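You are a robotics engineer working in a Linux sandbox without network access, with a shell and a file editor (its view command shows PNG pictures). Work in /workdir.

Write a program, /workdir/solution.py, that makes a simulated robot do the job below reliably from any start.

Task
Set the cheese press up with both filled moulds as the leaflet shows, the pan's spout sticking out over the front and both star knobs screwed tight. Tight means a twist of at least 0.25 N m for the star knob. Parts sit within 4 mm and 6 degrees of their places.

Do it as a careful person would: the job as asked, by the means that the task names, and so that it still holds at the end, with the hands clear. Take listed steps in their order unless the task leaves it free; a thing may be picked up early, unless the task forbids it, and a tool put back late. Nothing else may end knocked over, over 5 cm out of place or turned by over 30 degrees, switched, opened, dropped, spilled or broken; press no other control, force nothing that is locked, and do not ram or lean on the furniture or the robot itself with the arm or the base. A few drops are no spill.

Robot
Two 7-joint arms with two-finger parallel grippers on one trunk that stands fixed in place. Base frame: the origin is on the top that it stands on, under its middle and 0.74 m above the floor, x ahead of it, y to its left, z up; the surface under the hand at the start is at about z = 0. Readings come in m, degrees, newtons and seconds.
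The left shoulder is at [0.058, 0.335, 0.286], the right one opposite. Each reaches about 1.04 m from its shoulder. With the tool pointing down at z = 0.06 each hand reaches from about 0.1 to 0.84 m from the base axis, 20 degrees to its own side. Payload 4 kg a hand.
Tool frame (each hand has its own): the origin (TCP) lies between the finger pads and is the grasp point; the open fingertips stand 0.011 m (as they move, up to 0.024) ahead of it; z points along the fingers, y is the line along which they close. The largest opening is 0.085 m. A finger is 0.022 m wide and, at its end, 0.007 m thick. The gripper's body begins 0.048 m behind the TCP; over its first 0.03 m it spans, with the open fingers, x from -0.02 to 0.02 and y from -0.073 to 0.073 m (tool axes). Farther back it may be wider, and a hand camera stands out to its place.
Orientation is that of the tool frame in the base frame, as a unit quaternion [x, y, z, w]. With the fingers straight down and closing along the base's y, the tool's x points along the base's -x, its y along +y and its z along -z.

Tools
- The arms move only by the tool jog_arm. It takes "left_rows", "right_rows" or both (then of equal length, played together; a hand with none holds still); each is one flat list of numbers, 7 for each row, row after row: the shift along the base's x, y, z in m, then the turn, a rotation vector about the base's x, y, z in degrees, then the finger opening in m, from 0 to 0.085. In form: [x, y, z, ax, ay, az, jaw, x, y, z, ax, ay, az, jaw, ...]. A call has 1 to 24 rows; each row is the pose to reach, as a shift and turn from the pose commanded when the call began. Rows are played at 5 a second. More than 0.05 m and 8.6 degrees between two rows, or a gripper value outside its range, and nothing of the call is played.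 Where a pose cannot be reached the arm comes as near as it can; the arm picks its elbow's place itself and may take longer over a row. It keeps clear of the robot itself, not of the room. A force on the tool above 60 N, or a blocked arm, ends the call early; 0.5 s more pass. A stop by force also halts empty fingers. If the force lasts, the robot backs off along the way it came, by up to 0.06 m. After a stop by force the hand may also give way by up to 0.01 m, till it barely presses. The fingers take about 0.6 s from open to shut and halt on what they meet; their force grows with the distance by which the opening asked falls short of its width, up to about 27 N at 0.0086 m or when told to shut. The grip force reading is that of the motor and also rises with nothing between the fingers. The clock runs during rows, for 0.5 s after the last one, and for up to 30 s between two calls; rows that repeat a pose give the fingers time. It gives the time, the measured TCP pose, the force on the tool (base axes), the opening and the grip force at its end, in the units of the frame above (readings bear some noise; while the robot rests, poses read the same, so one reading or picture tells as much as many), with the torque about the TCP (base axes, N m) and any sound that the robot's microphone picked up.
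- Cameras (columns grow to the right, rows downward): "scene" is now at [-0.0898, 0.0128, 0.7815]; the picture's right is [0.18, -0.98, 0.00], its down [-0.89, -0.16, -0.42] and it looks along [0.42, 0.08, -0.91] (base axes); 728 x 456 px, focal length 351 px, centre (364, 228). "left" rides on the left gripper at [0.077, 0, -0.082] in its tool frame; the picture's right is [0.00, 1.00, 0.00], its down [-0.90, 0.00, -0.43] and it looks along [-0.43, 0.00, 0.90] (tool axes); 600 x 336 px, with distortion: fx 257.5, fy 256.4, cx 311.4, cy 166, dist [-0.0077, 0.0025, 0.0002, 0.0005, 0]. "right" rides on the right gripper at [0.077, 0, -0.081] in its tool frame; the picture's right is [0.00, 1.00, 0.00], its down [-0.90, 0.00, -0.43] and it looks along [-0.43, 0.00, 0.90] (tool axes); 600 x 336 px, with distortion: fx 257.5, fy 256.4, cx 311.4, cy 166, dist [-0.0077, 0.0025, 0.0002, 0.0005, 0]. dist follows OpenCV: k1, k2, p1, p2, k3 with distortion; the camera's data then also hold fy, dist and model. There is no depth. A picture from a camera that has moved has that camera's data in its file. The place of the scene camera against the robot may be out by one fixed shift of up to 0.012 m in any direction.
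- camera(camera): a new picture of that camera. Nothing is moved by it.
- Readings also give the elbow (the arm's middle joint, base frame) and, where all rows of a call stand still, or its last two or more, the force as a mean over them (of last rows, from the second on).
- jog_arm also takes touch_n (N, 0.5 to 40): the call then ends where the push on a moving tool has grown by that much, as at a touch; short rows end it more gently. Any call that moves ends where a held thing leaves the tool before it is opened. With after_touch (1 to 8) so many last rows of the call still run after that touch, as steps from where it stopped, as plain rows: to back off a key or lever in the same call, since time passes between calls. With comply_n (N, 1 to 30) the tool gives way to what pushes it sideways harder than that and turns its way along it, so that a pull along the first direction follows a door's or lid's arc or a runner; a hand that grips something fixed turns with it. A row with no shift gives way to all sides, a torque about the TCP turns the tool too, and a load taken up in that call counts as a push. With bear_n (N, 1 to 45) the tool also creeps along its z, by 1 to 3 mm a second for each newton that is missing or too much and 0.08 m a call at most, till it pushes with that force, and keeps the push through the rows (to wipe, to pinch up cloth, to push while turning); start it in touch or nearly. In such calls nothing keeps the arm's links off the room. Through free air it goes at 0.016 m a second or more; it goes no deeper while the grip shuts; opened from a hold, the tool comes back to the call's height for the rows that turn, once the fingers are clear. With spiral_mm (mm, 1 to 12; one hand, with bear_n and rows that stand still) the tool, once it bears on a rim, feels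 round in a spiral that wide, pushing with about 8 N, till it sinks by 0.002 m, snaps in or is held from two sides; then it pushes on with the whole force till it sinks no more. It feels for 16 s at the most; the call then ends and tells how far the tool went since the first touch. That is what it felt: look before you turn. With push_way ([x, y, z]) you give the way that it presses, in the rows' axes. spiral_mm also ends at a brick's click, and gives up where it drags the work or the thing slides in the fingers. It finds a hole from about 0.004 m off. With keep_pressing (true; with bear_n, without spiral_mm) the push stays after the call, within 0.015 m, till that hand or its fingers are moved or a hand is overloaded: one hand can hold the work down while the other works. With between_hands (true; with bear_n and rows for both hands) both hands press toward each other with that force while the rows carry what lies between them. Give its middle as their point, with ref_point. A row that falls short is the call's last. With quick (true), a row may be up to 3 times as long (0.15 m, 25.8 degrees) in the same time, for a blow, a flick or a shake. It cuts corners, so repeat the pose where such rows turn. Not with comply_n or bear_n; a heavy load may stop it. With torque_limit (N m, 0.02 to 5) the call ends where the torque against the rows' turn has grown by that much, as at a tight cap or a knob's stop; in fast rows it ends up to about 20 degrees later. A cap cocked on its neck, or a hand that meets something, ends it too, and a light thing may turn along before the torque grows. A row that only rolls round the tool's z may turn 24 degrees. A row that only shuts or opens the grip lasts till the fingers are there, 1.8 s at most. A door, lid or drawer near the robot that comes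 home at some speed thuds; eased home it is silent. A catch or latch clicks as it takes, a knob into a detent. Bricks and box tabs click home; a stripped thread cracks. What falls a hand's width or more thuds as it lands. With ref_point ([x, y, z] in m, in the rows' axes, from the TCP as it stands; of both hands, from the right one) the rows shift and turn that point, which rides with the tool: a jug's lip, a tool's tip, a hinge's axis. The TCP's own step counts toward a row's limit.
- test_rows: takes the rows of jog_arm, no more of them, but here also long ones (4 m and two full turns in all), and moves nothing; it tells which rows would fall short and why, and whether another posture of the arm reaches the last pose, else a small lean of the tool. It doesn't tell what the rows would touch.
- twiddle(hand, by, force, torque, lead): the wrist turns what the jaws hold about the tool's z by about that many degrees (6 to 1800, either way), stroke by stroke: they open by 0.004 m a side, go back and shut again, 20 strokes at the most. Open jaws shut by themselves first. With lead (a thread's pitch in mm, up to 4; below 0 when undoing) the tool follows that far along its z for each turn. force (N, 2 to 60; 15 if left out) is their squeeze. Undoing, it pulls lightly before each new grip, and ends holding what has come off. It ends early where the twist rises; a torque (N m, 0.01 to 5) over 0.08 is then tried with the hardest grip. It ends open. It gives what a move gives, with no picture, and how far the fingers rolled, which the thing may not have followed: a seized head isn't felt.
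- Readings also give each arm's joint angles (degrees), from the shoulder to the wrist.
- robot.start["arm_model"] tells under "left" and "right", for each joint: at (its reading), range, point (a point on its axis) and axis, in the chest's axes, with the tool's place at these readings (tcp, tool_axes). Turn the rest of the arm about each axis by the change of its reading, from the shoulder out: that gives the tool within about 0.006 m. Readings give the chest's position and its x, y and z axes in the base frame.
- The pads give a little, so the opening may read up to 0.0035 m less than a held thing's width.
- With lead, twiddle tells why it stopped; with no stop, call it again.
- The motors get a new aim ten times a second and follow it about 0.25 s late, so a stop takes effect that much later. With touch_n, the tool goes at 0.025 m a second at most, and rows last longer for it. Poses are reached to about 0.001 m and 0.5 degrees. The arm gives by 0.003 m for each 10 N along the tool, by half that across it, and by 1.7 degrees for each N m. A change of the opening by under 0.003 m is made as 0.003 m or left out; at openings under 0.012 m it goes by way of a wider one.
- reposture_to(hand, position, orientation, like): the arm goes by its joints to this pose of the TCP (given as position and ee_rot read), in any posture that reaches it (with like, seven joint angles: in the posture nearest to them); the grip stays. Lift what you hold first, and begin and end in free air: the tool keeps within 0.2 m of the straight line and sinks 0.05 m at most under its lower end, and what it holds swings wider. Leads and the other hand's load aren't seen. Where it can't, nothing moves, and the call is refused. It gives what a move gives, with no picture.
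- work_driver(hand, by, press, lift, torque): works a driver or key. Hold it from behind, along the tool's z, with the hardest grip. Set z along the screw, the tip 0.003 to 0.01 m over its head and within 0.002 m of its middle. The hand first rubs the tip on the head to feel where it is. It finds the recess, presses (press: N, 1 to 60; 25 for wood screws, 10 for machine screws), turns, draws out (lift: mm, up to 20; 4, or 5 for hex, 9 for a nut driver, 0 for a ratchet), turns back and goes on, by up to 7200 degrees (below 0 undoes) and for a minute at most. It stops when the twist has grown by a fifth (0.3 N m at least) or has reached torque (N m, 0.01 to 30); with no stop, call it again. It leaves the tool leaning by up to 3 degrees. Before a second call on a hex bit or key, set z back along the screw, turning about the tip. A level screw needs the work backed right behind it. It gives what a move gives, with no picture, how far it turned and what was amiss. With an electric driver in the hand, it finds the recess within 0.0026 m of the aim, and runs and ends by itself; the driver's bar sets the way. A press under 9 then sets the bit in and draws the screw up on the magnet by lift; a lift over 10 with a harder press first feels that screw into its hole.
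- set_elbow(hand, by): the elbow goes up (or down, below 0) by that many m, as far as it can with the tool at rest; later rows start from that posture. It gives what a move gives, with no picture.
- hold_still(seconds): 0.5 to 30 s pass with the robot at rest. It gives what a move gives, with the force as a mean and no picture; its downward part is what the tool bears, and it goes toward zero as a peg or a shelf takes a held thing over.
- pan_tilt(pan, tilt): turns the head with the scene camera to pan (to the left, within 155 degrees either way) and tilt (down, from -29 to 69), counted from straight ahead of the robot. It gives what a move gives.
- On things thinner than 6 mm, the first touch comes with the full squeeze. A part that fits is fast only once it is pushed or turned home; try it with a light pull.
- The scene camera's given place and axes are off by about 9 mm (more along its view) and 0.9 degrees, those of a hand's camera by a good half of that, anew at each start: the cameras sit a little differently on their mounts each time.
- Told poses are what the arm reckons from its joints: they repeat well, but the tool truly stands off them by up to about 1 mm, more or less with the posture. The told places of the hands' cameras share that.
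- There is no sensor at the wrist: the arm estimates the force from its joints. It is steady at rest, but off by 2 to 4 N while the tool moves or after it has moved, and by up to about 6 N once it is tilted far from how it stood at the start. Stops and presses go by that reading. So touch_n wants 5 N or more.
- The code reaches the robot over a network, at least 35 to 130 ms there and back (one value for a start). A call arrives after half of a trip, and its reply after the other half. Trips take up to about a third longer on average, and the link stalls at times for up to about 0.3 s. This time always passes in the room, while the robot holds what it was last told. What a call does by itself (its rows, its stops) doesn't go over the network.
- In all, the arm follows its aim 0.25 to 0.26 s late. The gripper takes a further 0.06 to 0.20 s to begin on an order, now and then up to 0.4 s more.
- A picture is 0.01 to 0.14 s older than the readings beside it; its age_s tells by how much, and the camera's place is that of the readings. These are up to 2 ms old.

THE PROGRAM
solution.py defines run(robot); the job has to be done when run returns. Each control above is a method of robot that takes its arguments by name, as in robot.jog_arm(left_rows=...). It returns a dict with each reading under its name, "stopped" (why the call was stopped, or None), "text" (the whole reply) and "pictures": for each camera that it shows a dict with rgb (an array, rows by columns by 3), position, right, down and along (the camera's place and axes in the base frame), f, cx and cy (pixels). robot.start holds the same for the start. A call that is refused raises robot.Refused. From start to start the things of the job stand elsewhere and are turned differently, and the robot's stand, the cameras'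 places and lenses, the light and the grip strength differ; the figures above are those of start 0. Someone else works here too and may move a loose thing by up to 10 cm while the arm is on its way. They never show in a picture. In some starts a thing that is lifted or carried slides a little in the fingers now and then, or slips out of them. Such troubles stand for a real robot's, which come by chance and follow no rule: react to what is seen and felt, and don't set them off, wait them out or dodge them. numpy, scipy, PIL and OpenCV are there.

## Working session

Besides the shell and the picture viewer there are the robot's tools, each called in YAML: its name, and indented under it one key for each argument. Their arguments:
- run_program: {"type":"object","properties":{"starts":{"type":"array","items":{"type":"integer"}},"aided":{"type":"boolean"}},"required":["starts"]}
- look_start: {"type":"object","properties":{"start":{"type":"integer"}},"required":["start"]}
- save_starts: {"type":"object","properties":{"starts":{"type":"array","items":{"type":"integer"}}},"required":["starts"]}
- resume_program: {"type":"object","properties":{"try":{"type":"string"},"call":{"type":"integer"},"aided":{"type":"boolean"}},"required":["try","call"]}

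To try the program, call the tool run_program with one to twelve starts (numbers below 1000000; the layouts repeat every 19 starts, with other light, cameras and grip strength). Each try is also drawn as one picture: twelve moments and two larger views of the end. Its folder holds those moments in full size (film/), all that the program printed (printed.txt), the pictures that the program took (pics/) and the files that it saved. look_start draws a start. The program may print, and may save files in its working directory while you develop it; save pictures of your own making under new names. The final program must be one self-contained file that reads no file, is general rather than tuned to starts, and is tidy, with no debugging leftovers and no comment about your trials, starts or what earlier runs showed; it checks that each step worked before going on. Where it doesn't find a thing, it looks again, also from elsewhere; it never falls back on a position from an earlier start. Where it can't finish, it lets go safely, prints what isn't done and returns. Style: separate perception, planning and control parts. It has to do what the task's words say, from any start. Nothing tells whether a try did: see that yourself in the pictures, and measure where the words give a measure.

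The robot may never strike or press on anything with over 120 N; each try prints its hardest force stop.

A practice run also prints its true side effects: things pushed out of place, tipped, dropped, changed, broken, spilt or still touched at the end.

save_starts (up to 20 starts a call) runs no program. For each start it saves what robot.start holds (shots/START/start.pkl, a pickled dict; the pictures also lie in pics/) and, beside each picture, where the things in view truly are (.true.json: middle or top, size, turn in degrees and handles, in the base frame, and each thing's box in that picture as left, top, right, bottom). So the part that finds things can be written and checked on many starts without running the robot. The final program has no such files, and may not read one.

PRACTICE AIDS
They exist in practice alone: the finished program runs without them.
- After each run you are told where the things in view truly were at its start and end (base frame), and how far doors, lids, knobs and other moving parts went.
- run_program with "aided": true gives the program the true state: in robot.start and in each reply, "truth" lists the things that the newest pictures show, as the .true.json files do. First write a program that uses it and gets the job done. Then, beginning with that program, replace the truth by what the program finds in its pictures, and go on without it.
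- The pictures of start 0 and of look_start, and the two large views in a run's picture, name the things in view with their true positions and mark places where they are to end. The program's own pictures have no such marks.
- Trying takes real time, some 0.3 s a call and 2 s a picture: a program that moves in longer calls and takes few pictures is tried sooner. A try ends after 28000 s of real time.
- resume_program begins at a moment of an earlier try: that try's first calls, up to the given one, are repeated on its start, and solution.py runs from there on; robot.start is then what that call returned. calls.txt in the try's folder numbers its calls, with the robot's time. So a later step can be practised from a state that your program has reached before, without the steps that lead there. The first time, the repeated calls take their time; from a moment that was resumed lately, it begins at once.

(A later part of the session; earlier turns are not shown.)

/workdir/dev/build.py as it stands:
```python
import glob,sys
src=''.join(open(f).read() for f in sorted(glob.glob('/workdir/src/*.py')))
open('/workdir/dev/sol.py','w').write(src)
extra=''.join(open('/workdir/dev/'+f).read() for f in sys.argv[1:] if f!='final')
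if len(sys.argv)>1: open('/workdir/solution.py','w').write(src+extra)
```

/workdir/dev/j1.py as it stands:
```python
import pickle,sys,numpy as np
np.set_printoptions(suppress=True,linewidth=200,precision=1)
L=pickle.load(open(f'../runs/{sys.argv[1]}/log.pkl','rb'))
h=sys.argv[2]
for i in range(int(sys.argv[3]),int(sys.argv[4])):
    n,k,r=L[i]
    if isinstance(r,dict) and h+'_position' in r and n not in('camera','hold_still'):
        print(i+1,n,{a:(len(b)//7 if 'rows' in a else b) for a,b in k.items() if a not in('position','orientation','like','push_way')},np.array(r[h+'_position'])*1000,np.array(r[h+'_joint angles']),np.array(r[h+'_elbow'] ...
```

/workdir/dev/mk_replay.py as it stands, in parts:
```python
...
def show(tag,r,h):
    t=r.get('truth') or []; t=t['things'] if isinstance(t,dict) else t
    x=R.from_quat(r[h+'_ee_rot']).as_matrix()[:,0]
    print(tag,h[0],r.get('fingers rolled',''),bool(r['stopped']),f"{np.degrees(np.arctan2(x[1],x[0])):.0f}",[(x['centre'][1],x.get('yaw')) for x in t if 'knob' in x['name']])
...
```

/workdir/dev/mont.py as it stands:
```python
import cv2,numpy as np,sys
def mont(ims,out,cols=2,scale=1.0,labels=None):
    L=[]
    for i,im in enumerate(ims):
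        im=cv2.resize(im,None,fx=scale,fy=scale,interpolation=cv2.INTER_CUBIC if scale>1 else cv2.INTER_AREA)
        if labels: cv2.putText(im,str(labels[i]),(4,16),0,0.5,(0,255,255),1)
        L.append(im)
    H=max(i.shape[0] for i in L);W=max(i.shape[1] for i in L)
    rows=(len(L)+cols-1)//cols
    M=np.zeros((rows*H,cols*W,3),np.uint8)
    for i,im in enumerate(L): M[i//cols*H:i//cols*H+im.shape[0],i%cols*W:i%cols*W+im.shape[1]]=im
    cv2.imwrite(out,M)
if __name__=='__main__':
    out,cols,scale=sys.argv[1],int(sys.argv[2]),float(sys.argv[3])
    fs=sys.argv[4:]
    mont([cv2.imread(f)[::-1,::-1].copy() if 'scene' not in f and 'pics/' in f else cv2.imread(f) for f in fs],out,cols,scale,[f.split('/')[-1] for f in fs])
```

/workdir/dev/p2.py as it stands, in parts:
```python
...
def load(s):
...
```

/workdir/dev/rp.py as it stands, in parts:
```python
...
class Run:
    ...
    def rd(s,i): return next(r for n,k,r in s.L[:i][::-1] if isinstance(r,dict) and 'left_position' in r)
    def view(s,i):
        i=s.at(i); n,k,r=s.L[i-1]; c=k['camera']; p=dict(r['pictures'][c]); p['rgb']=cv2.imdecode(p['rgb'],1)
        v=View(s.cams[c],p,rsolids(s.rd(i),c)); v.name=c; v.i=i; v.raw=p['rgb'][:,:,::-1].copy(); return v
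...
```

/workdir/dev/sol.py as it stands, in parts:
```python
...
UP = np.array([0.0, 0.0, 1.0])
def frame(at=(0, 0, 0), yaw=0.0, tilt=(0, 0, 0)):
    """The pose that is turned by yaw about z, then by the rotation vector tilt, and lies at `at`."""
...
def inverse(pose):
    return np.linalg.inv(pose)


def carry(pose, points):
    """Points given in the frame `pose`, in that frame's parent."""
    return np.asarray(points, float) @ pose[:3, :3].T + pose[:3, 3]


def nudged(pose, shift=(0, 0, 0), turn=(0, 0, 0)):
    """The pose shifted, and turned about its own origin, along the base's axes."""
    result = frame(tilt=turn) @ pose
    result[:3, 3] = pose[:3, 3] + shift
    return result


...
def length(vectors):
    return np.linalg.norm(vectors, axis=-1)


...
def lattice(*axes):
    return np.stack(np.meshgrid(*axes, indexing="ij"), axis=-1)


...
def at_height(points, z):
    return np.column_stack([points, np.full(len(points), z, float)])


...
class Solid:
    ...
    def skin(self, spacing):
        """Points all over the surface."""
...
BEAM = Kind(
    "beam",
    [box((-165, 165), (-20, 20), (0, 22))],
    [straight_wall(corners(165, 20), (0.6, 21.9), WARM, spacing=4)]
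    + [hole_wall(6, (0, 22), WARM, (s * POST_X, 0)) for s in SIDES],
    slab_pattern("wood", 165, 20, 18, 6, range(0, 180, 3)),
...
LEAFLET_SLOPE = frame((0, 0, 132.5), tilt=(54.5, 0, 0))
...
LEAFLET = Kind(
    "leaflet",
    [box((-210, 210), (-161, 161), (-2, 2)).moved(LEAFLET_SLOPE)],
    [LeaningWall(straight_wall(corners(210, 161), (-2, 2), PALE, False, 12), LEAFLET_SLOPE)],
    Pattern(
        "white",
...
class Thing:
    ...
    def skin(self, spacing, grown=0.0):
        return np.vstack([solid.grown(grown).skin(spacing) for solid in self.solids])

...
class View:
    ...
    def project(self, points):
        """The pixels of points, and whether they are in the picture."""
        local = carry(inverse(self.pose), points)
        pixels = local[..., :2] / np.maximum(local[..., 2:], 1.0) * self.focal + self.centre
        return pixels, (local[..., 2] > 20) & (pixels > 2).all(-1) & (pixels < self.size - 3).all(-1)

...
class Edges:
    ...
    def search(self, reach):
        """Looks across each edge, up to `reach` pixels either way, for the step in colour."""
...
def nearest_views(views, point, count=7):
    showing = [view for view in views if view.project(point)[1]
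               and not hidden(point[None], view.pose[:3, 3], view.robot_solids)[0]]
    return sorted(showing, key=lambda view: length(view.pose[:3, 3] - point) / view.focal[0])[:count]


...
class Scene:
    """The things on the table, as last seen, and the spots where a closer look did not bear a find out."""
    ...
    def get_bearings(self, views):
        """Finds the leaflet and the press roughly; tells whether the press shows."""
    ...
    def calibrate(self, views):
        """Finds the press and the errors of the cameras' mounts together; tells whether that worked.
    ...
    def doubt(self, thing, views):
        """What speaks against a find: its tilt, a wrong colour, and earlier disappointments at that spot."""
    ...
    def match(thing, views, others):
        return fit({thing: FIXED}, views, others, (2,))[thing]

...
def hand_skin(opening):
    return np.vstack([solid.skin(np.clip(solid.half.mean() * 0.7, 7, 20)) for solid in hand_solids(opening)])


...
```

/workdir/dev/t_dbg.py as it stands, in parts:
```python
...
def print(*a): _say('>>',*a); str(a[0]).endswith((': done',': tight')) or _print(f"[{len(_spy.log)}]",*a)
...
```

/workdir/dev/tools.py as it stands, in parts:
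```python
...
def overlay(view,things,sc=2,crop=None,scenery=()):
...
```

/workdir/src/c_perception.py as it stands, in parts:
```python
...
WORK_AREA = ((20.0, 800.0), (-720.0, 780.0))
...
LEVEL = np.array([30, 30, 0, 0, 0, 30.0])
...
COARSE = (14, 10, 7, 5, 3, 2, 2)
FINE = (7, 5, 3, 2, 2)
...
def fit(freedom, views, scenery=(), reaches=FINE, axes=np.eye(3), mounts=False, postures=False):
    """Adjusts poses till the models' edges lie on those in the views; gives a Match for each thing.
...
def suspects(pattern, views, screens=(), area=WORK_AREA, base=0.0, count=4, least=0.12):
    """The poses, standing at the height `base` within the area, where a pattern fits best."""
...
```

View /workdir/v/a.png

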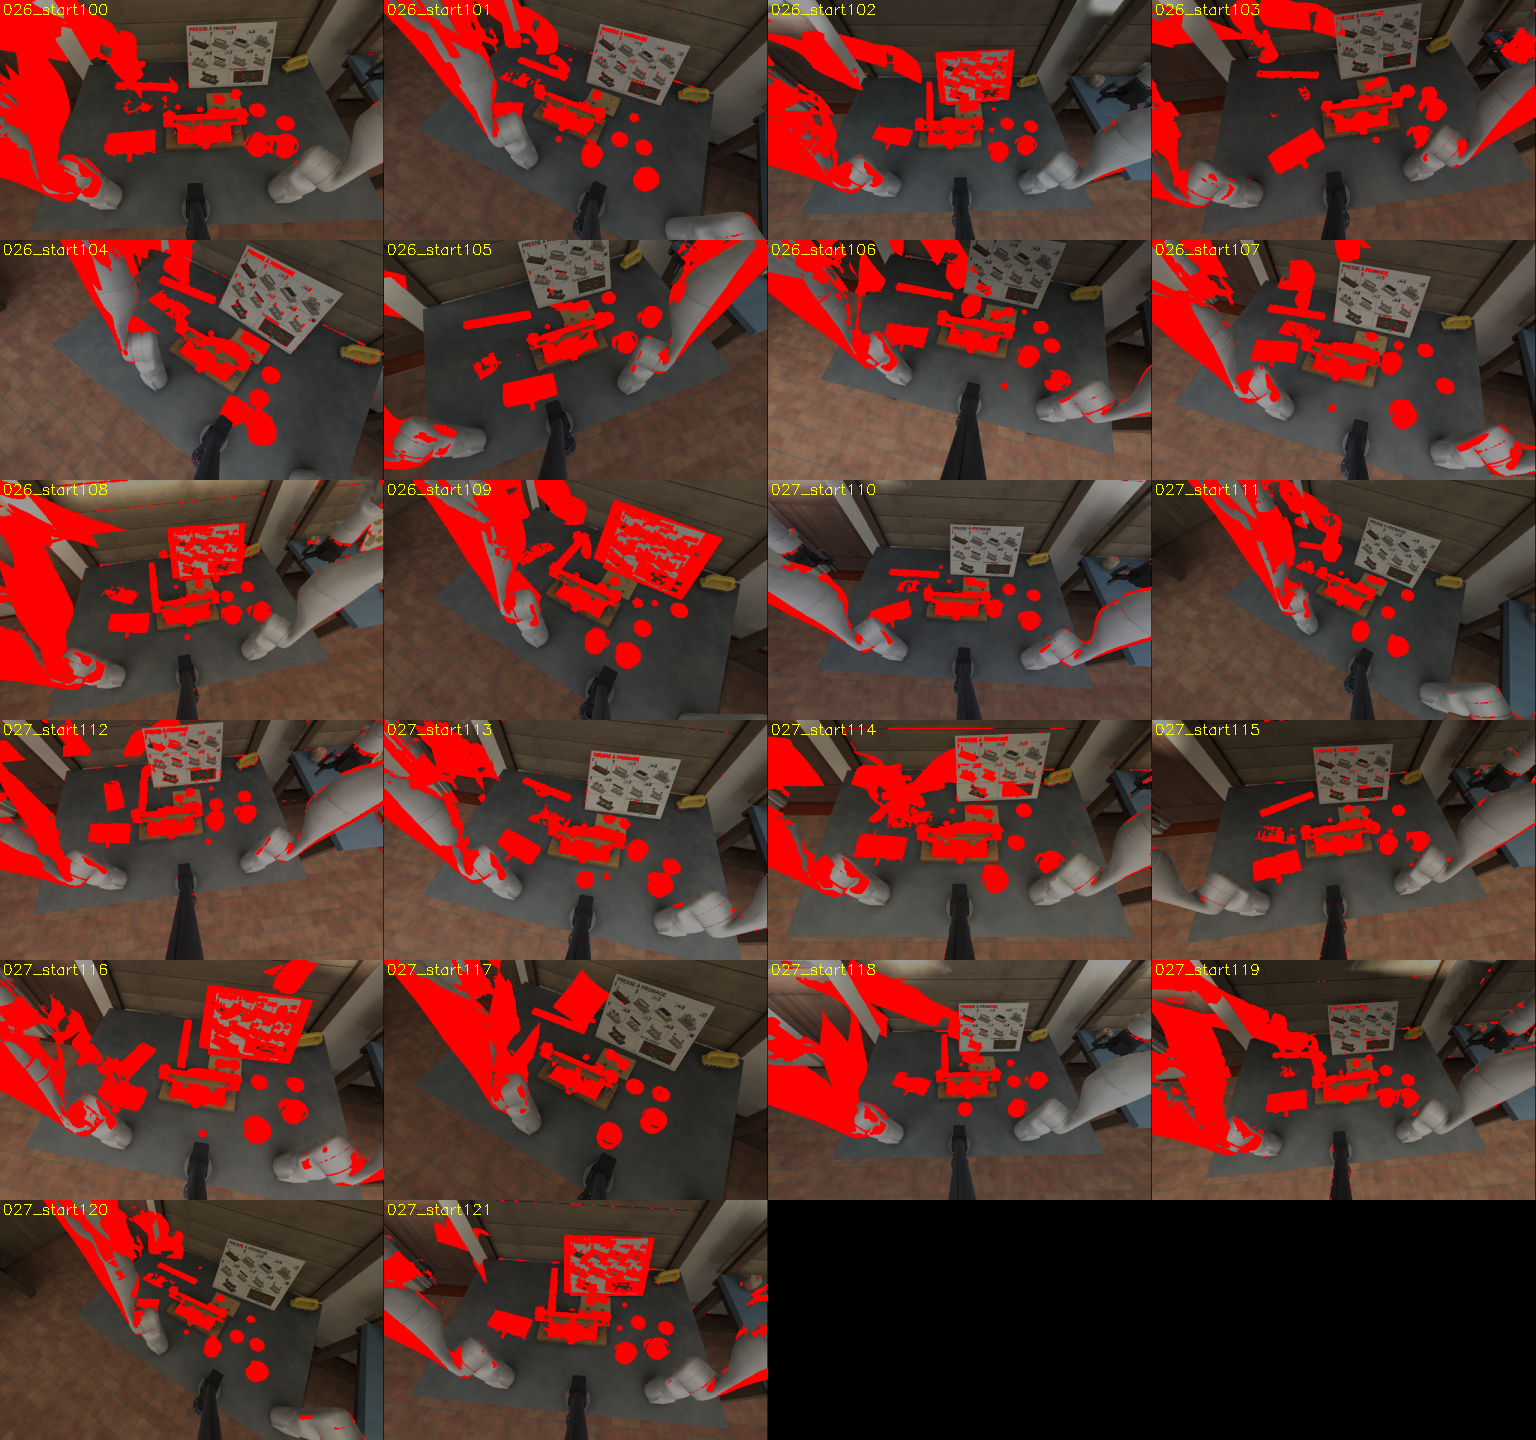

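```bash
cd /workdir/dev; cat > j8.py <<'E'
# shift of the leaflet's print in the head pictures of a run, against the first
from rp import *
import re
for d in sorted(sum([glob.glob(f'../runs/{p}*/log.pkl') for p in sys.argv[1:]],[])):
    name=d.split('/')[2]; R=Run(name,False)
    tr=open(R.dir+'/trace.txt').read(); m=re.search(r'find leaflet \(([-\d.]+),([-\d.]+),0.0\) y([-\d.]+)',tr)
    if not m: print(name,'no leaflet'); continue
    P=frame((float(m[1]),float(m[2]),0),float(m[3]))@LEAFLET_SLOPE
    idx=[i for i in R.pics if R.L[i-1][1]['camera']=='scene']; v0=R.view(idx[1])
    g=lambda v:cv2.normalize(cv2.cvtColor(v.raw,cv2.COLOR_BGR2GRAY),None,0,255,cv2.NORM_MINMAX)
    pts=carry(P,at_height(lattice(np.linspace(-150,150,5),[-110,-40,30]).reshape(-1,2),0))
    uv,ok=v0.project(pts); g0=g(v0); out=[]; last=np.zeros(2)
    for i in idx[2:]:
        gi=g(R.view(i)); sh=[]
        for (u,w),o in zip(uv,ok):
            u,w=int(u),int(w)
            if not o or w<9 or u<9: continue
            t=g0[w-8:w+9,u-8:u+9]; y0,x0=max(0,w-40),max(0,u-40); s=gi[y0:w+41,x0:u+41]
            if t.shape!=(17,17) or t.std()<8: continue
            c=cv2.matchTemplate(s,t,cv2.TM_CCOEFF_NORMED); _,b,_,p=cv2.minMaxLoc(c)
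            if b>0.8: sh.append((p[0]+x0+8-u,p[1]+y0+8-w))
        if len(sh)>=4:
            s=np.median(sh,0)
            if length(s-last)>=1: out.append((prev,i,s)); last=s
            prev=i
    plans=[(int(a),b) for a,b in re.findall(r'\[(\d+)\] plan (\w+)',tr)]
    print(name,int(name.split('start')[1])%19,[(a,b,s.tolist(),[p for j,p in plans if j<b][-1]) for a,b,s in out],flush=True)
E
python j8.py 026 027 028 032
```

```text
026_start100 5 []
026_start101 6 []
026_start102 7 [(253, 270, [14.5, 0.0], 'cheese'), (270, 282, [0.0, 0.0], 'cheese'), (406, 418, [10.0, 2.0], 'beam'), (439, 454, [10.0, 3.0], 'washer'), (496, 508, [10.0, 2.0], 'washer'), (523, 536, [10.0, 1.0], 'star'), (536, 548, [10.0, 3.0], 'star'), (548, 590, [10.0, 1.5], 'star'), (601, 654, [10.0, 3.0], 'star'), (654, 677, [10.0, 2.0], 'star')]
026_start103 8 []
026_start104 no leaflet
026_start105 10 []
026_start106 11 []
026_start107 12 []
026_start108 13 [(378, 390, [11.0, 1.0], 'beam'), (390, 411, [11.0, 2.0], 'beam'), (428, 439, [11.0, 4.0], 'washer'), (439, 462, [11.0, 3.0], 'washer'), (503, 520, [11.0, 1.0], 'star'), (520, 532, [11.0, 3.5], 'star'), (576, 588, [11.0, 2.5], 'star'), (588, 634, [11.0, 4.0], 'star'), (634, 658, [11.0, 2.5], 'star')]
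026_start109 14 [(355, 367, [22.5, 14.5], 'beam'), (388, 401, [21.5, 15.0], 'washer'), (401, 412, [25.0, 13.0], 'washer'), (412, 427, [24.5, 14.0], 'washer'), (427, 442, [22.5, 14.5], 'washer'), (468, 483, [21.0, 15.0], 'star'), (483, 494, [24.5, 13.5], 'star'), (537, 549, [22.5, 14.5], 'star'), (549, 597, [24.5, 14.0], 'star'), (597, 620, [22.5, 14.5], 'star')]
027_start110 15 []
027_start111 16 []
027_start112 17 []
027_start113 18 []
027_start114 0 []
027_start115 1 []
027_start116 2 [(441, 452, [19.0, 8.0], 'beam'), (473, 491, [18.0, 11.0], 'washer'), (491, 503, [18.0, 10.0], 'washer'), (503, 518, [16.0, 5.0], 'washer'), (518, 536, [18.0, 8.0], 'washer'), (562, 579, [19.0, 6.0], 'star'), (579, 590, [16.5, 5.5], 'star'), (590, 634, [19.0, 7.0], 'star'), (634, 645, [18.5, 8.5], 'star'), (645, 698, [17.0, 11.0], 'star'), (698, 723, [18.5, 8.5], 'star')]
027_start117 3 []
027_start118 4 []
027_start119 5 []
027_start120 6 []
027_start121 7 [(435, 447, [11.0, 2.0], 'beam'), (468, 483, [10.0, 3.0], 'washer'), (483, 494, [10.0, 4.0], 'washer'), (494, 509, [10.0, 1.0], 'washer'), (509, 526, [10.0, 4.0], 'washer'), (526, 538, [11.0, 3.0], 'washer'), (553, 568, [10.0, 2.0], 'star'), (568, 579, [10.0, 4.0], 'star'), (579, 624, [10.0, 2.0], 'star'), (624, 636, [11.0, 3.0], 'star'), (636, 687, [11.0, 4.0], 'star'), (687, 709, [11.0, 3.0], 'star')]
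028_start122 8 []
028_start123 9 []
028_start124 10 []
028_start125 11 [(202, 217, [0.0, 14.0], 'cheese'), (217, 229, [0.0, 0.0], 'cheese')]
028_start126 12 []
028_start127 13 [(358, 370, [6.0, 1.0], 'beam'), (403, 414, [6.0, 2.0], 'washer'), (444, 456, [6.0, 1.0], 'washer'), (485, 494, [6.0, 2.0], 'star'), (537, 549, [6.0, 1.0], 'star'), (549, 591, [6.0, 2.0], 'star'), (591, 614, [6.0, 1.0], 'star')]
028_start128 14 []
028_start129 15 []
028_start130 16 []
028_start131 17 []
028_start132 18 []
028_start133 0 [(407, 422, [0.0, 1.5], 'washer'), (422, 439, [0.0, 0.0], 'washer')]
032_start105 10 []
032_start126 12 []
032_start128 14 []
032_start130 16 []
032_start131 17 []
032_start134 1 []
032_start135 2 []
032_start136 3 []
032_start137 4 []
032_start138 5 []
032_start139 6 []
032_start140 7 [(346, 358, [11.0, 3.0], 'beam'), (358, 379, [11.0, 4.0], 'beam'), (403, 417, [11.0, 5.0], 'washer'), (417, 434, [11.0, 4.0], 'washer'), (459, 474, [11.0, 2.0], 'star'), (474, 486, [11.0, 4.5], 'star')]
```

```bash
cd /workdir/dev; grep "beam" ../runs/026_start109/trace.txt | cut -c1-150; python j1.py 026_start109 left 352 366; python - <<'E'
import pickle,numpy as np
np.set_printoptions(suppress=True,linewidth=200,precision=1)
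L=pickle.load(open('../runs/026_start109/log.pkl','rb'))
for i in range(358,364):
    n,k,r=L[i]
    if n=='test_rows':
        R=np.array(k['left_rows']).reshape(-1,7); R[:,:3]*=1000; R[:,6]*=1000; print(i,R)
E
python rp.py 026_start109 2 1.0 346-367
```

```text
[82]  find beam (560.0,462.8,0.0) y177.5 t0.0
[338] plan beam (559.5,463.1,0.0) y177.5 t0.0 left lean 0 to (315.0,249.9,119.0) y90.0 t0.0 open 56 cost 0.21 t 431.7
[348]  confirm beam True (558.2,462.3,0.0) y177.6 t0.0 ['0.95/132'] 
[353]  confirm beam True (558.2,462.4,0.0) y177.6 t0.0 ['0.93/76'] 
[388]  confirm beam True (314.8,249.9,119.0) y90.1 t0.0 ['0.92/104', '0.87/162', '0.80/173'] 
[388] >> beam: done
356 jog_arm {'left_rows': 1} [558.  463.1  53.9] [-19.3  44.9  -7.1  90.5   7.3  45.3  11.4] [337.9 432.9 585.2] 56.4 453.5
357 jog_arm {'left_rows': 1} [557.8 462.9  52.1] [-19.3  45.   -7.1  90.6   7.4  45.   11.4] [338.  433.1 583.8] 56.4 454.3
358 jog_arm {'left_rows': 1} [558.3 462.4  53.2] [-19.7  44.8  -7.5  90.7   7.1  44.9  11.8] [337.  435.1 585.2] 56.4 455.2
359 jog_arm {'left_rows': 6, 'touch_n': 7.0} [558.5 462.3  26.5] [-19.4  47.5  -7.   91.4   7.4  41.6  11.5] [350.  438.1 571.1] 56.4 457.0
360 jog_arm {'left_rows': 1} [558.6 462.3  27.3] [-19.4  47.3  -7.   91.6   7.4  41.2  11.5] [349.  438.1 571.9] 40.0 458.0
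362 jog_arm {'left_rows': 24} [338.9 249.1 197.7] [-17.1   8.6 -36.7 121.7   6.5  51.4  61. ] [115.2 354.1 701.8] 40.0 465.5
363 jog_arm {'left_rows': 1} [315.1 250.1 198.7] [-18.6   5.  -37.9 125.1   4.   50.8  68. ] [ 89.  347.1 704.9] 40.0 466.4
360 [[   0.     0.   149.4    0.     0.     0.     0. ]
 [-121.8 -216.2  149.4    0.4    0.   -58.8    0. ]
 [-121.8 -216.2  169.5    0.4    0.   -58.8    0. ]
 [-243.6 -212.4  171.2    0.4    0.1  -87.6    0. ]
 [-243.6 -212.4  171.2    0.4    0.1  -87.6    0. ]]
```

View /workdir/v/a.png

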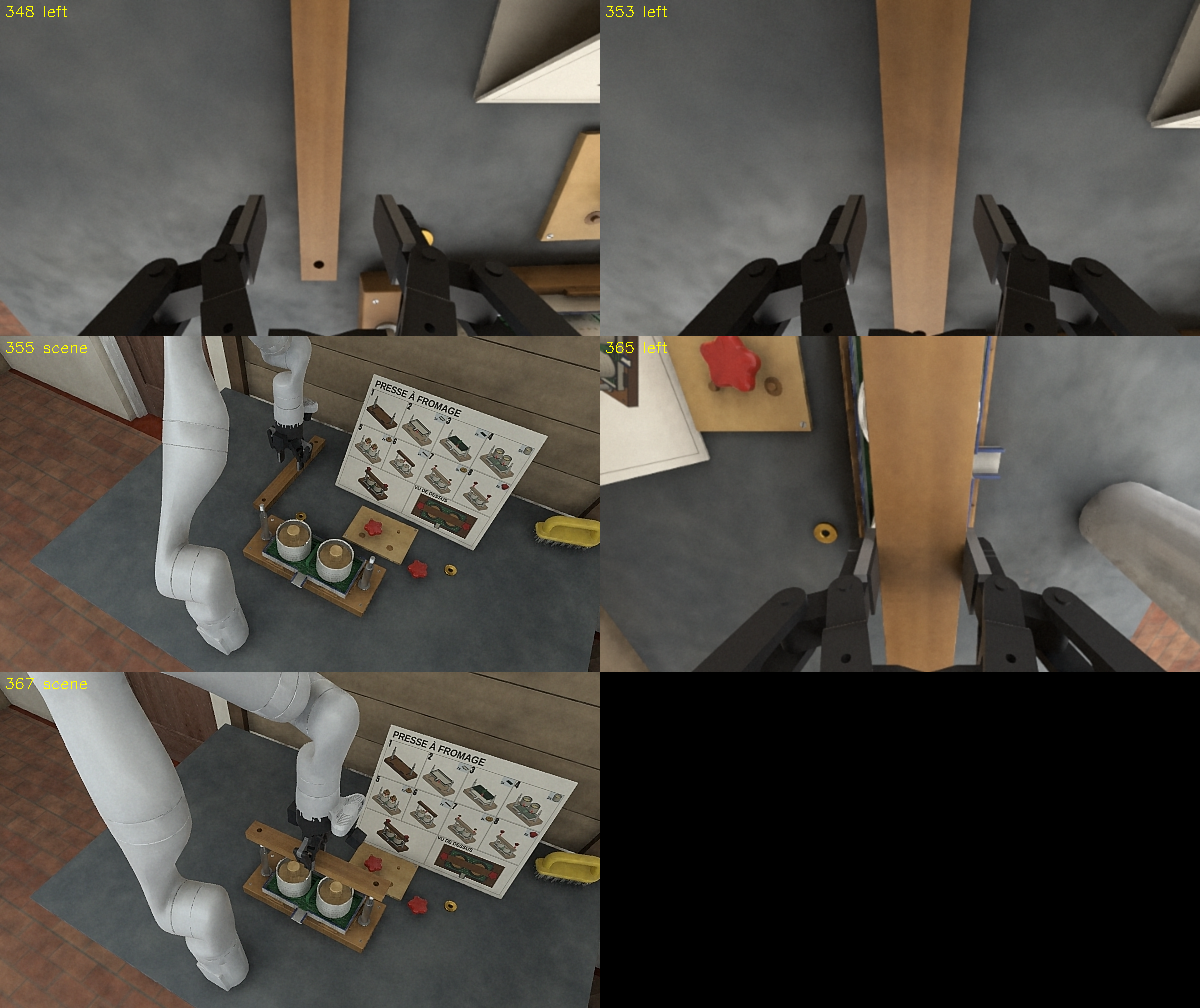

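```bash
cd /workdir/dev; python build.py; cat tools.py | head -60; cat > j9.py <<'E'
from rp import *
import re
TRUE={7:(671,-84,-87),13:(675,-222,-95),14:(671,114,-93),2:(678,-127,-93),17:(696,-74,-90),4:(692,-220,-90),18:(675,-109,-88)}
for name in sys.argv[1:]:
    R=Run(name,False); lay=int(name.split('start')[1])%19
    if lay not in TRUE: continue
    tr=open(R.dir+'/trace.txt').read().split('\n')
    k=[i for i,l in enumerate(tr) if 'plan beam' in l][-1]; hand='left' if ' left ' in tr[k] else 'right'
    c=[l for l in tr[k:] if 'confirm beam' in l][1]; m=re.search(r'\(([-\d.]+),([-\d.]+),0.0\) y([-\d.]+)',c); P=frame((float(m[1]),float(m[2]),0),float(m[3]))
    i=int(re.match(r'\[(\d+)',[l for l in tr[k:] if 'take' in l][0])[1])
    r=R.rd(i); T=frame(np.array(r[hand+'_position'])*1000); T[:3,:3]=Rotation.from_quat(r[hand+'_ee_rot']).as_matrix()
    grip=inverse(T)@P; rows=np.array(R.L[i+1][1][hand+'_rows']).reshape(-1,7)
    x,y,a=TRUE[lay]; S=frame((x,y,0),a)@LEAFLET_SLOPE; out=[]
    for row in rows:
        U=nudged(T,row[:3]*1000,row[3:6]); d=[]
        for pts in (Thing(BEAM,U@grip).skin(3),carry(U,hand_skin(40))):
            q=carry(inverse(S),pts); d.append(length(np.maximum(np.abs(q)-[210,161,2],0)).min())
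        out.append(f"{d[0]:.0f}/{d[1]:.0f}")
    print(name,lay,*out); print('   ',[l[7:70] for l in tr[k:] if 'held' in l][:2])
E
python j9.py 026_start102 026_start108 026_start109 027_start116 027_start121 028_start127 032_start140 032_start128 032_start135 027_start112 032_start131 032_start137
```

```text
import sys,pickle,json,time
sys.path.insert(0,'/workdir/dev')
from sol import *
import sol
from mont import mont
np.set_printoptions(suppress=True,linewidth=170,precision=2)
def tool_pose(r,h):
    T=frame(np.array(r[h+'_position'])*1000); T[:3,:3]=Rotation.from_quat(r[h+'_ee_rot']).as_matrix(); return T
def rsolids(r,cam):
    S=list(ROBOT_STAND)
    for h in HANDS:
        T=tool_pose(r,h); w=r[h+'_gripper_width']*1000
        S+=[s.moved(T) for s in (finger_solids(w) if h==cam else hand_solids(w))]+arm_solids(h,np.array(r[h+'_elbow'])*1000,T)
    return S
def overlay(view,things,sc=2,crop=None,scenery=()):
    im=np.clip(view.image[:,:,::-1]*85,0,255).astype(np.uint8)
    im=cv2.resize(im,None,fx=sc,fy=sc,interpolation=cv2.INTER_CUBIC); P=[]
    for t in things:
        e=Edges(t,view,[s.grown(.5) for o in set(things)|set(scenery) if o is not t for s in o.solids])
        if not len(e.points): continue
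        e.search(2); h=e.hits(); uv=view.project(carry(t.pose,e.points))[0]; P.append(uv)
        for u,k in zip((uv+.5)*sc-.5,h):
            cv2.circle(im,(int(u[0]*8),int(u[1]*8)),6,(0,255,0) if k==1 else (255,255,0) if k>0 else (255,0,255),-1,cv2.LINE_AA,3)
    if crop and P:
        uv=np.vstack(P); a=np.clip(((uv.min(0)-crop)*sc).astype(int),0,None); b=((uv.max(0)+crop)*sc).astype(int); im=im[a[1]:b[1],a[0]:b[0]]
    return im
def show(T): return f"({T[0,3]:.1f},{T[1,3]:.1f},{T[2,3]:.1f}) yaw {yaw_of(T):.1f} tilt {tilt_of(T):.1f}"
def load_log(path,cams):
    return [View(cams[c],r['pictures'][c],rsolids(rd,c)) for t,c,r,rd in pickle.load(open(path,'rb'))]
026_start102 7 50/25 50/35 50/35 51/46 47/58 39/71 39/71 36/82 32/92 29/103 25/114 22/125 23/137 23/137 11/148 20/159 34/165 53/171 72/178 93/187 116/197 139/208 164/220 189/232
    ["held True (315.1,49.9,170.3) y-88.8 t0.4 ['0.82/38', '0.75/153'", "held True (315.3,49.9,170.1) y-88.9 t0.3 ['0.82/38', '0.74/153'"]
026_start108 13 113/81 114/86 114/86 92/72 71/64 49/51 27/41 27/41 29/52 31/64 33/77 35/90 37/103 39/117 39/117 21/127 27/140 38/151 50/161 65/174 81/187 99/202 117/213 137/224
    ["held True (313.9,-51.4,171.5) y-89.8 t0.1 ['0.56/39', '0.72/161", "held True (313.9,-51.4,171.8) y-89.8 t0.1 ['0.56/39', '0.72/161"]
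026_start109 14 113/92 113/103 113/114 113/126 113/136 113/145 113/145 75/130 36/125 17/129 20/131 34/140 48/151 64/158 81/166 100/174 119/182 119/182 131/194 131/194 162/213 193/233 226/253 259/273
    ["held True (315.3,250.6,171.0) y90.4 t0.1 ['0.86/38', '0.74/147'", "held True (315.2,250.3,171.0) y90.6 t0.4 ['0.86/38', '0.74/148'"]
027_start116 2 64/30 66/41 68/54 70/67 72/76 75/87 77/99 77/99 58/101 34/107 10/120 20/133 33/144 51/158 72/175 93/191 116/203 139/215 164/228 190/242 216/257 243/271 271/286 299/301
    ["held True (315.9,50.0,172.0) y-89.7 t0.5 ['0.78/35', '0.75/161'", "held True (315.8,49.9,172.4) y-89.6 t0.5 ['0.78/35', '0.75/161'"]
027_start121 7 49/18 50/29 50/29 50/45 45/45 36/52 36/52 32/64 27/77 23/90 20/104 21/118 21/118 17/129 25/137 41/147 60/162 80/176 101/185 122/195 145/206 169/218 193/231 218/243
    ["held True (315.0,49.4,172.2) y-89.7 t0.3 ['0.86/38', '0.70/161'", "held True (314.9,49.2,172.4) y-89.5 t0.6 ['0.86/36', '0.69/160'"]
028_start127 13 113/79 114/84 114/84 93/71 71/62 49/50 27/40 27/40 29/50 31/62 33/75 35/88 37/102 39/115 39/115 20/125 25/138 36/149 49/159 64/172 80/186 97/201 116/212 136/223
    ["held True (315.1,-50.1,171.8) y-90.1 t0.2 ['0.72/41', '0.72/161", "held True (315.0,-50.6,171.4) y-90.2 t0.3 ['0.67/39', '0.72/161"]
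032_start140 7 49/17 50/29 50/29 50/45 45/45 36/51 36/51 31/63 27/76 23/89 20/103 20/117 20/117 17/128 26/136 42/147 61/161 80/176 101/185 123/195 146/206 170/218 194/231 219/243
    ["held True (314.4,50.1,171.3) y-90.0 t0.3 ['0.55/38', '0.68/161'", "held True (314.3,49.7,171.4) y-89.8 t0.1 ['0.55/38', '0.68/161'"]
032_start128 14 113/92 113/103 113/115 113/128 114/137 114/146 114/146 75/132 37/127 20/131 24/133 37/142 52/154 68/162 86/169 104/177 123/185 123/185 132/194 132/194 163/213 195/233 227/253 260/274
    ["held True (314.4,249.3,172.3) y90.2 t0.6 ['0.85/34', '0.70/149'", "held True (314.4,249.1,172.1) y90.4 t0.2 ['0.85/34', '0.71/149'"]
032_start135 2 63/29 65/40 65/40 68/56 67/68 60/71 50/79 50/79 46/90 42/103 42/115 42/128 46/142 46/142 40/153 50/162 62/171 82/185 102/201 124/212 147/222 171/233 195/246 220/259
    ["held True (314.8,47.2,172.3) y-90.3 t0.6 ['0.74/41', '0.78/160'", "held True (314.7,46.8,172.5) y-89.6 t0.8 ['0.55/41', '0.78/161'"]
027_start112 17 38/38 37/46 37/46 37/62 38/80 38/80 37/93 36/107 36/120 40/135 49/149 49/149 48/159 57/168 68/176 83/187 99/201 117/213 135/223 155/232 176/242 198/253 220/263 243/274
    ["held True (315.2,50.7,173.1) y90.0 t0.8 ['0.85/35', '0.69/160']", "held True (315.1,50.5,173.3) y90.1 t0.5 ['0.85/35', '0.70/160',"]
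032_start131 17 38/38 37/45 36/55 36/65 36/65 12/69 0/78 0/84 0/93 2/105 17/116 34/123 53/131 72/140 92/149 113/158 134/167 157/177 181/188 207/199 207/199 216/210 227/222 239/234
    ["held True (314.9,51.2,172.9) y90.5 t4.4 ['0.85/41', '0.82/158']", "held True (315.2,50.9,172.4) y90.6 t3.3 ['0.77/42', '0.82/159',"]
032_start137 4 82/51 83/62 84/74 85/86 86/97 87/106 88/115 88/115 64/115 39/121 23/132 33/144 45/154 64/168 84/184 106/200 129/211 153/222 177/235 203/248 229/262 256/276 284/291 311/306
    ["held True (315.0,-50.6,172.6) y-89.8 t0.9 ['0.88/46', '0.67/159", "held True (315.1,-51.0,171.9) y-89.6 t0.3 ['0.69/43', '0.67/160"]
```

```bash
cd /workdir/dev; sed -n 150,296p ../src/c_perception.py; cat > k3.py <<'E'
from rp import *
for name in sys.argv[1:]:
    R=Run(name,False); S=Scene(); V=R.survey; t0=time.time()
    S.get_bearings(V[:1]); ok=S.calibrate(V); print(name,[show(t.pose) for t in S.things])
    S.things=[S.press]
    for pose in S.suspects(LEAFLET,V,WORK_AREA):
        near=nearest_views(V,carry(pose,UP*132))
        for dx,dy in [(0,0),(-90,0),(-60,0),(-30,0),(30,0),(60,0),(90,0),(0,30),(0,-30)]:
            t=Thing(LEAFLET,pose@frame((dx,dy,0))); s=fit({t:LEVEL},near[:4],(),COARSE[:4])[t].share; m=fit({t:LEVEL},near,S.things,FINE)[t]
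            print('  ',show(pose),dx,dy,show(t.pose),f'{s:.2f} {m.share:.2f} {m.expected:.0f} doubt {S.doubt(t,near):.2f}',[v.i for v in near])
        break
E
python k3.py 032_start131 027_start117 026_start104 032_start140
```

```text
        bend = np.minimum(before[best] - 2 * middle[best] + after[best], -1e-6)
        offset = offsets[best[1]] + np.clip(0.25 * (before[best] - after[best]) / bend, -0.25, 0.25)
        self.found = merit[best] > 0
        self.targets = pixels + self.normals * offset[:, None]

    def misfit(self):
        """Pixels from each model edge to the one found, the points, and pixels gained per mm that they move."""
        pose = self.view.pose
        placed = carry(self.thing.pose, self.points)
        local = carry(inverse(pose), placed)
        flat = local[:, :2] / local[:, 2:]
        slope = self.normals * self.view.focal / local[:, 2:]
        slope = np.column_stack([slope, -(slope * flat).sum(1)]) @ pose[:3, :3].T
        return ((self.targets - flat * self.view.focal - self.view.centre) * self.normals).sum(1), placed, slope

    def hits(self):
        misfit, _, slope = self.misfit()
        return self.weights * self.found * (np.abs(misfit) < np.maximum(1.2, 0.7 * length(slope)))


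@dataclass
class Match:
    """How much of a thing's edges should have shown, and how much of it did."""

    expected: float = 0.0
    found: float = 0.0

    @property
    def share(self):
        return self.found / (self.expected + 6.0)

    @property
    def good(self):
        return self.share > 0.5


def fit(freedom, views, scenery=(), reaches=FINE, axes=np.eye(3), mounts=False, postures=False):
    """Adjusts poses till the models' edges lie on those in the views; gives a Match for each thing.

    `freedom` tells for each thing how far it may go along `axes`. With `mounts` the cameras' mounts are
    adjusted too, with `postures` the small error of each single view. `scenery` may hide edges.
    """
    spreads = {thing: spread * [1, 1, 1, 1, 1, not thing.kind.round] for thing, spread in freedom.items()}
    spreads.update({view.camera: MOUNT_ERROR for view in views if mounts})
    spreads.update({view: POSTURE_ERROR for view in views if postures})
    slots = {owner: np.arange(6) + 6 * index for index, owner in enumerate(spreads)}
    spread = np.concatenate(list(spreads.values()))
    free = spread > 0
    state = np.concatenate([getattr(owner, "mount", getattr(owner, "slack", FIXED)) for owner in spreads])
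    everything = set(scenery) | set(freedom)
    for reach in reaches:
        all_edges = []
        for thing in freedom:
            others = [solid.grown(0.5) for other in everything - {thing} for solid in other.solids]
            all_edges += [edges for view in views if len((edges := Edges(thing, view, others)).points)]
        for edges in all_edges:
            edges.search(reach)
        for _ in range(3 if free.any() else 0):
            stiffness = np.diag(1 / np.maximum(spread, 1e-3) ** 2)
            pull = -stiffness @ state
            for edges in all_edges:
                slot, rows, misfit = _equations(edges, slots, axes)
                weights = edges.weights * edges.found / (1 + (misfit / max(0.5, reach / 4)) ** 2)
                stiffness[np.ix_(slot, slot)] += rows.T @ (rows * weights[:, None])
                pull[slot] += rows.T @ (misfit * weights)
            step = np.zeros(len(state))
            step[free] = np.linalg.solve(stiffness[np.ix_(free, free)], pull[free])
            state += step
            for owner, slot in slots.items():
                if isinstance(owner, Thing):
                    owner.pose = nudged(owner.pose, axes @ step[slot[:3]], axes @ step[slot[3:]])
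                else:
                    setattr(owner, "mount" if isinstance(owner, Camera) else "slack", state[slot].copy())
    matches = {thing: Match() for thing in freedom}
    for edges in all_edges:
        matches[edges.thing].expected += edges.weights.sum()
        matches[edges.thing].found += edges.hits().sum()
    return matches


def _equations(edges, slots, axes):
    """The unknowns that bear on some edges, how the edges move with them, and how far they are off."""
    misfit, points, slope = edges.misfit()
    eye = edges.view.pose
    slot, rows = [], []
    for owner, pivot, basis, sign in (
        (edges.thing, edges.thing.at, axes, 1),
        (edges.view.camera, eye[:3, 3], eye[:3, :3], -1),
        (edges.view, eye[:3, 3], eye[:3, :3], -1),
    ):
        if owner in slots:
            slot.append(slots[owner])
            rows += [sign * slope @ basis, sign * np.radians(np.cross(points - pivot, slope)) @ basis]
    return np.concatenate(slot), np.hstack(rows), misfit


def best_fit(kind, poses, views, scenery, freedom=LEVEL, reaches=FINE, axes=np.eye(3)):
    """Fits from each of several first guesses; gives the thing that fits best and its Match."""
    results = []
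    for pose in poses:
        thing = Thing(kind, pose)
        results.append((thing, fit({thing: freedom}, views, scenery, reaches, axes)[thing]))
    return max(results, key=lambda result: result[1].share)


# ---- Searching for things by their colour --------------------------------------------


def colour_plan(views, masks, colour_maps, xs, ys, z):
    """A colour's share in each cell of a level plane, from all views; nearer ones count more."""
    points = lattice(xs, ys, [z])[:, :, 0]
    total, weight = np.full(points.shape[:2], 0.25e-3), np.full(points.shape[:2], 1e-3)
    for view, mask, colour_map in zip(views, masks, colour_maps):
        pixels, shown = view.project(points)
        distance = np.maximum(length(points - view.pose[:3, 3]), 400)
        nearness = shown * sample(mask, pixels) * (view.focal[0] / distance) ** 2
        total += nearness * sample(colour_map, pixels)
        weight += nearness
    return total / weight


def suspects(pattern, views, screens=(), area=WORK_AREA, base=0.0, count=4, least=0.12):
    """The poses, standing at the height `base` within the area, where a pattern fits best."""
    points = np.vstack([pattern.inside, pattern.outside])
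    signs = np.concatenate([np.full(len(part), sign / len(part)) for part, sign in
                            ((pattern.inside, 1), (pattern.outside, -1))])
    rim = int(length(points[:, :2]).max() / pattern.cell) + 1
    xs, ys = (np.arange(low - rim * pattern.cell, high + rim * pattern.cell, pattern.cell) for low, high in area)
    solids = [solid.grown(4) for thing in screens for solid in thing.solids]
    masks = [view.open_pixels(solids) for view in views]
    colour_maps = [colour_fit(view.image, pattern.colours) for view in views]
    plans = {z: colour_plan(views, masks, colour_maps, xs, ys, z + base) for z in set(points[:, 2])}
    scores = np.zeros((len(pattern.yaws), len(xs) - 2 * rim, len(ys) - 2 * rim))
    for score, yaw in zip(scores, pattern.yaws):
        cells = rim + np.rint(carry(frame(yaw=yaw), points)[:, :2] / pattern.cell).astype(int)
        for (i, j), z, sign in zip(cells, points[:, 2], signs):
            score += sign * plans[z][i : i + score.shape[0], j : j + score.shape[1]]
    best = scores.max(0)
    peaks = np.argwhere((best == ndimage.maximum_filter(best, 9)) & (best > least))
    poses = []
    for i, j in sorted(peaks, key=lambda peak: -best[tuple(peak)]):
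        pose = frame((xs[rim + i], ys[rim + j], base), pattern.yaws[scores[:, i, j].argmax()])
        if len(poses) < count and all(apart(pose, other) > 5 * pattern.cell for other in poses):
            poses.append(pose)
    return poses


032_start131 ['(652.0,-32.0,0.0) yaw -90.0 tilt 0.0', '(315.4,49.9,0.0) yaw -90.0 tilt 0.0']
   (692.0,-72.0,0.0) yaw -90.0 tilt 0.0 0 0 (685.6,-74.9,0.0) yaw -93.4 tilt 0.0 0.43 0.47 124 doubt 0.00 [13]
   (692.0,-72.0,0.0) yaw -90.0 tilt 0.0 -90 0 (695.9,9.5,0.0) yaw -88.8 tilt 0.0 0.51 0.48 124 doubt 0.00 [13]
   (692.0,-72.0,0.0) yaw -90.0 tilt 0.0 -60 0 (695.6,5.2,0.0) yaw -88.7 tilt 0.0 0.51 0.48 124 doubt 0.00 [13]
   (692.0,-72.0,0.0) yaw -90.0 tilt 0.0 -30 0 (693.4,-78.4,0.0) yaw -91.6 tilt 0.0 0.47 0.58 124 doubt 0.00 [13]
   (692.0,-72.0,0.0) yaw -90.0 tilt 0.0 30 0 (689.9,-76.6,0.0) yaw -92.5 tilt 0.0 0.45 0.52 124 doubt 0.00 [13]
   (692.0,-72.0,0.0) yaw -90.0 tilt 0.0 60 0 (695.0,-162.2,0.0) yaw -90.8 tilt 0.0 0.55 0.51 124 doubt 0.00 [13]
   (692.0,-72.0,0.0) yaw -90.0 tilt 0.0 90 0 (695.2,-186.0,0.0) yaw -90.8 tilt 0.0 0.51 0.54 124 doubt 0.00 [13]
   (692.0,-72.0,0.0) yaw -90.0 tilt 0.0 0 30 (686.2,-75.1,0.0) yaw -93.2 tilt 0.0 0.43 0.45 124 doubt 0.00 [13]
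   (692.0,-72.0,0.0) yaw -90.0 tilt 0.0 0 -30 (665.4,-73.9,0.0) yaw -89.3 tilt 0.0 0.68 0.66 124 doubt 0.00 [13]
027_start117 ['(668.0,64.0,0.0) yaw -90.0 tilt 0.0', '(315.1,249.7,0.0) yaw -90.1 tilt 0.0']
   (676.0,88.0,0.0) yaw -94.0 tilt 0.0 0 0 (685.9,91.2,0.0) yaw -92.6 tilt 0.0 0.60 0.69 182 doubt 0.00 [24, 12]
   (676.0,88.0,0.0) yaw -94.0 tilt 0.0 -90 0 (690.0,186.3,0.0) yaw -92.5 tilt 0.0 0.45 0.44 182 doubt 0.00 [24, 12]
   (676.0,88.0,0.0) yaw -94.0 tilt 0.0 -60 0 (688.0,137.9,0.0) yaw -92.5 tilt 0.0 0.49 0.47 183 doubt 0.00 [24, 12]
   (676.0,88.0,0.0) yaw -94.0 tilt 0.0 -30 0 (685.9,91.3,0.0) yaw -92.6 tilt 0.0 0.65 0.69 182 doubt 0.00 [24, 12]
   (676.0,88.0,0.0) yaw -94.0 tilt 0.0 30 0 (685.4,79.2,0.0) yaw -92.6 tilt 0.0 0.57 0.70 183 doubt 0.00 [24, 12]
   (676.0,88.0,0.0) yaw -94.0 tilt 0.0 60 0 (683.2,30.9,0.0) yaw -92.6 tilt 0.0 0.43 0.41 180 doubt 0.00 [24, 12]
   (676.0,88.0,0.0) yaw -94.0 tilt 0.0 90 0 (681.8,-2.0,0.0) yaw -92.6 tilt 0.0 0.39 0.41 175 doubt 0.00 [24, 12]
   (676.0,88.0,0.0) yaw -94.0 tilt 0.0 0 30 (685.4,80.0,0.0) yaw -92.6 tilt 0.0 0.53 0.67 183 doubt 0.00 [24, 12]
   (676.0,88.0,0.0) yaw -94.0 tilt 0.0 0 -30 (655.2,84.7,0.0) yaw -92.8 tilt 0.0 0.46 0.46 187 doubt 0.00 [24, 12]
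026_start104 ['(604.0,128.0,0.0) yaw -94.0 tilt 0.0', '(264.7,199.9,0.0) yaw -90.1 tilt 0.0']
   (620.0,112.0,0.0) yaw -94.0 tilt 0.0 0 0 (623.8,107.5,0.0) yaw -95.9 tilt 0.0 0.42 0.43 190 doubt 0.00 [24, 12]
   (620.0,112.0,0.0) yaw -94.0 tilt 0.0 -90 0 (632.7,194.9,0.0) yaw -95.9 tilt 0.0 0.31 0.20 161 doubt 0.00 [24, 12]
   (620.0,112.0,0.0) yaw -94.0 tilt 0.0 -60 0 (630.3,172.2,0.0) yaw -95.8 tilt 0.0 0.31 0.21 184 doubt 0.00 [24, 12]
   (620.0,112.0,0.0) yaw -94.0 tilt 0.0 -30 0 (625.0,119.9,0.0) yaw -95.8 tilt 0.0 0.44 0.37 191 doubt 0.00 [24, 12]
   (620.0,112.0,0.0) yaw -94.0 tilt 0.0 30 0 (623.8,107.5,0.0) yaw -95.9 tilt 0.0 0.45 0.43 190 doubt 0.00 [24, 12]
   (620.0,112.0,0.0) yaw -94.0 tilt 0.0 60 0 (617.6,48.2,0.0) yaw -95.8 tilt 0.0 0.24 0.17 191 doubt 0.00 [24, 12]
   (620.0,112.0,0.0) yaw -94.0 tilt 0.0 90 0 (614.7,19.1,0.0) yaw -95.8 tilt 0.0 0.23 0.19 190 doubt 0.00 [24, 12]
   (620.0,112.0,0.0) yaw -94.0 tilt 0.0 0 30 (646.4,117.8,0.0) yaw -89.8 tilt 0.0 0.39 0.46 186 doubt 0.00 [24, 12]
   (620.0,112.0,0.0) yaw -94.0 tilt 0.0 0 -30 (601.8,110.9,0.0) yaw -93.5 tilt 0.0 0.30 0.31 193 doubt 0.00 [24, 12]
032_start140 ['(660.0,-104.0,0.0) yaw -86.0 tilt 0.0', '(314.7,49.7,0.0) yaw -90.0 tilt 0.0']
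   (660.0,-80.0,0.0) yaw -86.0 tilt 0.0 0 0 (670.5,-91.1,0.0) yaw -87.1 tilt 0.0 0.51 0.53 182 doubt 0.00 [60, 13]
   (660.0,-80.0,0.0) yaw -86.0 tilt 0.0 -90 0 (665.1,16.1,0.0) yaw -87.1 tilt 0.0 0.33 0.33 175 doubt 0.00 [60, 13]
   (660.0,-80.0,0.0) yaw -86.0 tilt 0.0 -60 0 (666.4,-10.2,0.0) yaw -87.1 tilt 0.0 0.39 0.39 178 doubt 0.00 [60, 13]
   (660.0,-80.0,0.0) yaw -86.0 tilt 0.0 -30 0 (668.5,-52.0,0.0) yaw -87.1 tilt 0.0 0.38 0.38 182 doubt 0.00 [60, 13]
   (660.0,-80.0,0.0) yaw -86.0 tilt 0.0 30 0 (670.5,-91.1,0.0) yaw -87.1 tilt 0.0 0.51 0.53 182 doubt 0.00 [60, 13]
   (660.0,-80.0,0.0) yaw -86.0 tilt 0.0 60 0 (674.5,-169.4,0.0) yaw -87.1 tilt 0.0 0.41 0.41 162 doubt 0.00 [60, 13]
   (660.0,-80.0,0.0) yaw -86.0 tilt 0.0 90 0 (674.6,-171.4,0.0) yaw -87.1 tilt 0.0 0.41 0.41 163 doubt 0.00 [60, 13]
   (660.0,-80.0,0.0) yaw -86.0 tilt 0.0 0 30 (670.5,-90.8,0.0) yaw -87.1 tilt 0.0 0.44 0.53 182 doubt 0.00 [60, 13]
   (660.0,-80.0,0.0) yaw -86.0 tilt 0.0 0 -30 (637.4,-85.8,0.0) yaw -86.9 tilt 0.0 0.35 0.42 187 doubt 0.00 [60, 13]
```

```bash
cd /workdir/dev; python - <<'E'
from rp import *
for f in glob.glob('../shots/*/pics/*scene*.true.json')[:40]:
    t=json.load(open(f)); t=t['things'] if isinstance(t,dict) else t
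    l=[x for x in t if x['name']=='leaflet']
    if l: print(l[0]); break
ims=[]
for name,T in (('032_start140',(671,-84,-87)),('032_start131',(696,-74,-90))):
    R=Run(name,False); S=Scene(); V=R.survey
    S.get_bearings(V[:1]); S.calibrate(V); t=Thing(LEAFLET,frame((T[0],T[1],0),T[2]))
    ms=[(S.match(t,[v],[]),v) for v in V]; print([(v.i,round(m.expected),round(m.share,2)) for m,v in ms])
    for m,v in sorted(ms,key=lambda x:-x[0].expected)[:3]:
        ims.append(cv2.resize(overlay(v,[t],2,crop=15),(760,560)))
mont(ims,'../v/a.png',2,1.0)
E
```

```text
{'name': 'leaflet', 'centre': [0.685, 0.085, 0.133], 'size': [0.42, 0.193, 0.265], 'yaw': -92.0, 'tilt': 0, 'foot_top_z': [0.0, 0.265], 'box': [391, 30, 595, 196]}
[(13, 124, np.float64(0.54)), (17, 0, 0.0), (21, 19, np.float64(0.49)), (25, 42, np.float64(0.88)), (29, 14, np.float64(0.7)), (33, 0, 0.0), (37, 0, 0.0), (41, 23, np.float64(0.79)), (45, 27, np.float64(0.82)), (52, 15, np.float64(0.62)), (56, 39, np.float64(0.64)), (60, 59, np.float64(0.62)), (64, 20, np.float64(0.77)), (68, 24, np.float64(0.6)), (72, 0, 0.0), (76, 5, np.float64(0.18)), (80, 22, np.float64(0.79))]
[(13, 124, np.float64(0.59)), (17, 4, np.float64(0.2)), (21, 19, np.float64(0.37)), (25, 35, np.float64(0.73)), (29, 3, np.float64(0.0)), (33, 0, 0.0), (37, 0, 0.0), (41, 15, np.float64(0.57)), (45, 21, np.float64(0.78)), (51, 13, np.float64(0.13)), (55, 37, np.float64(0.74)), (59, 53, np.float64(0.64)), (63, 4, np.float64(0.4)), (67, 10, np.float64(0.56)), (71, 0, 0.0), (75, 0, 0.0), (79, 13, np.float64(0.68))]
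```

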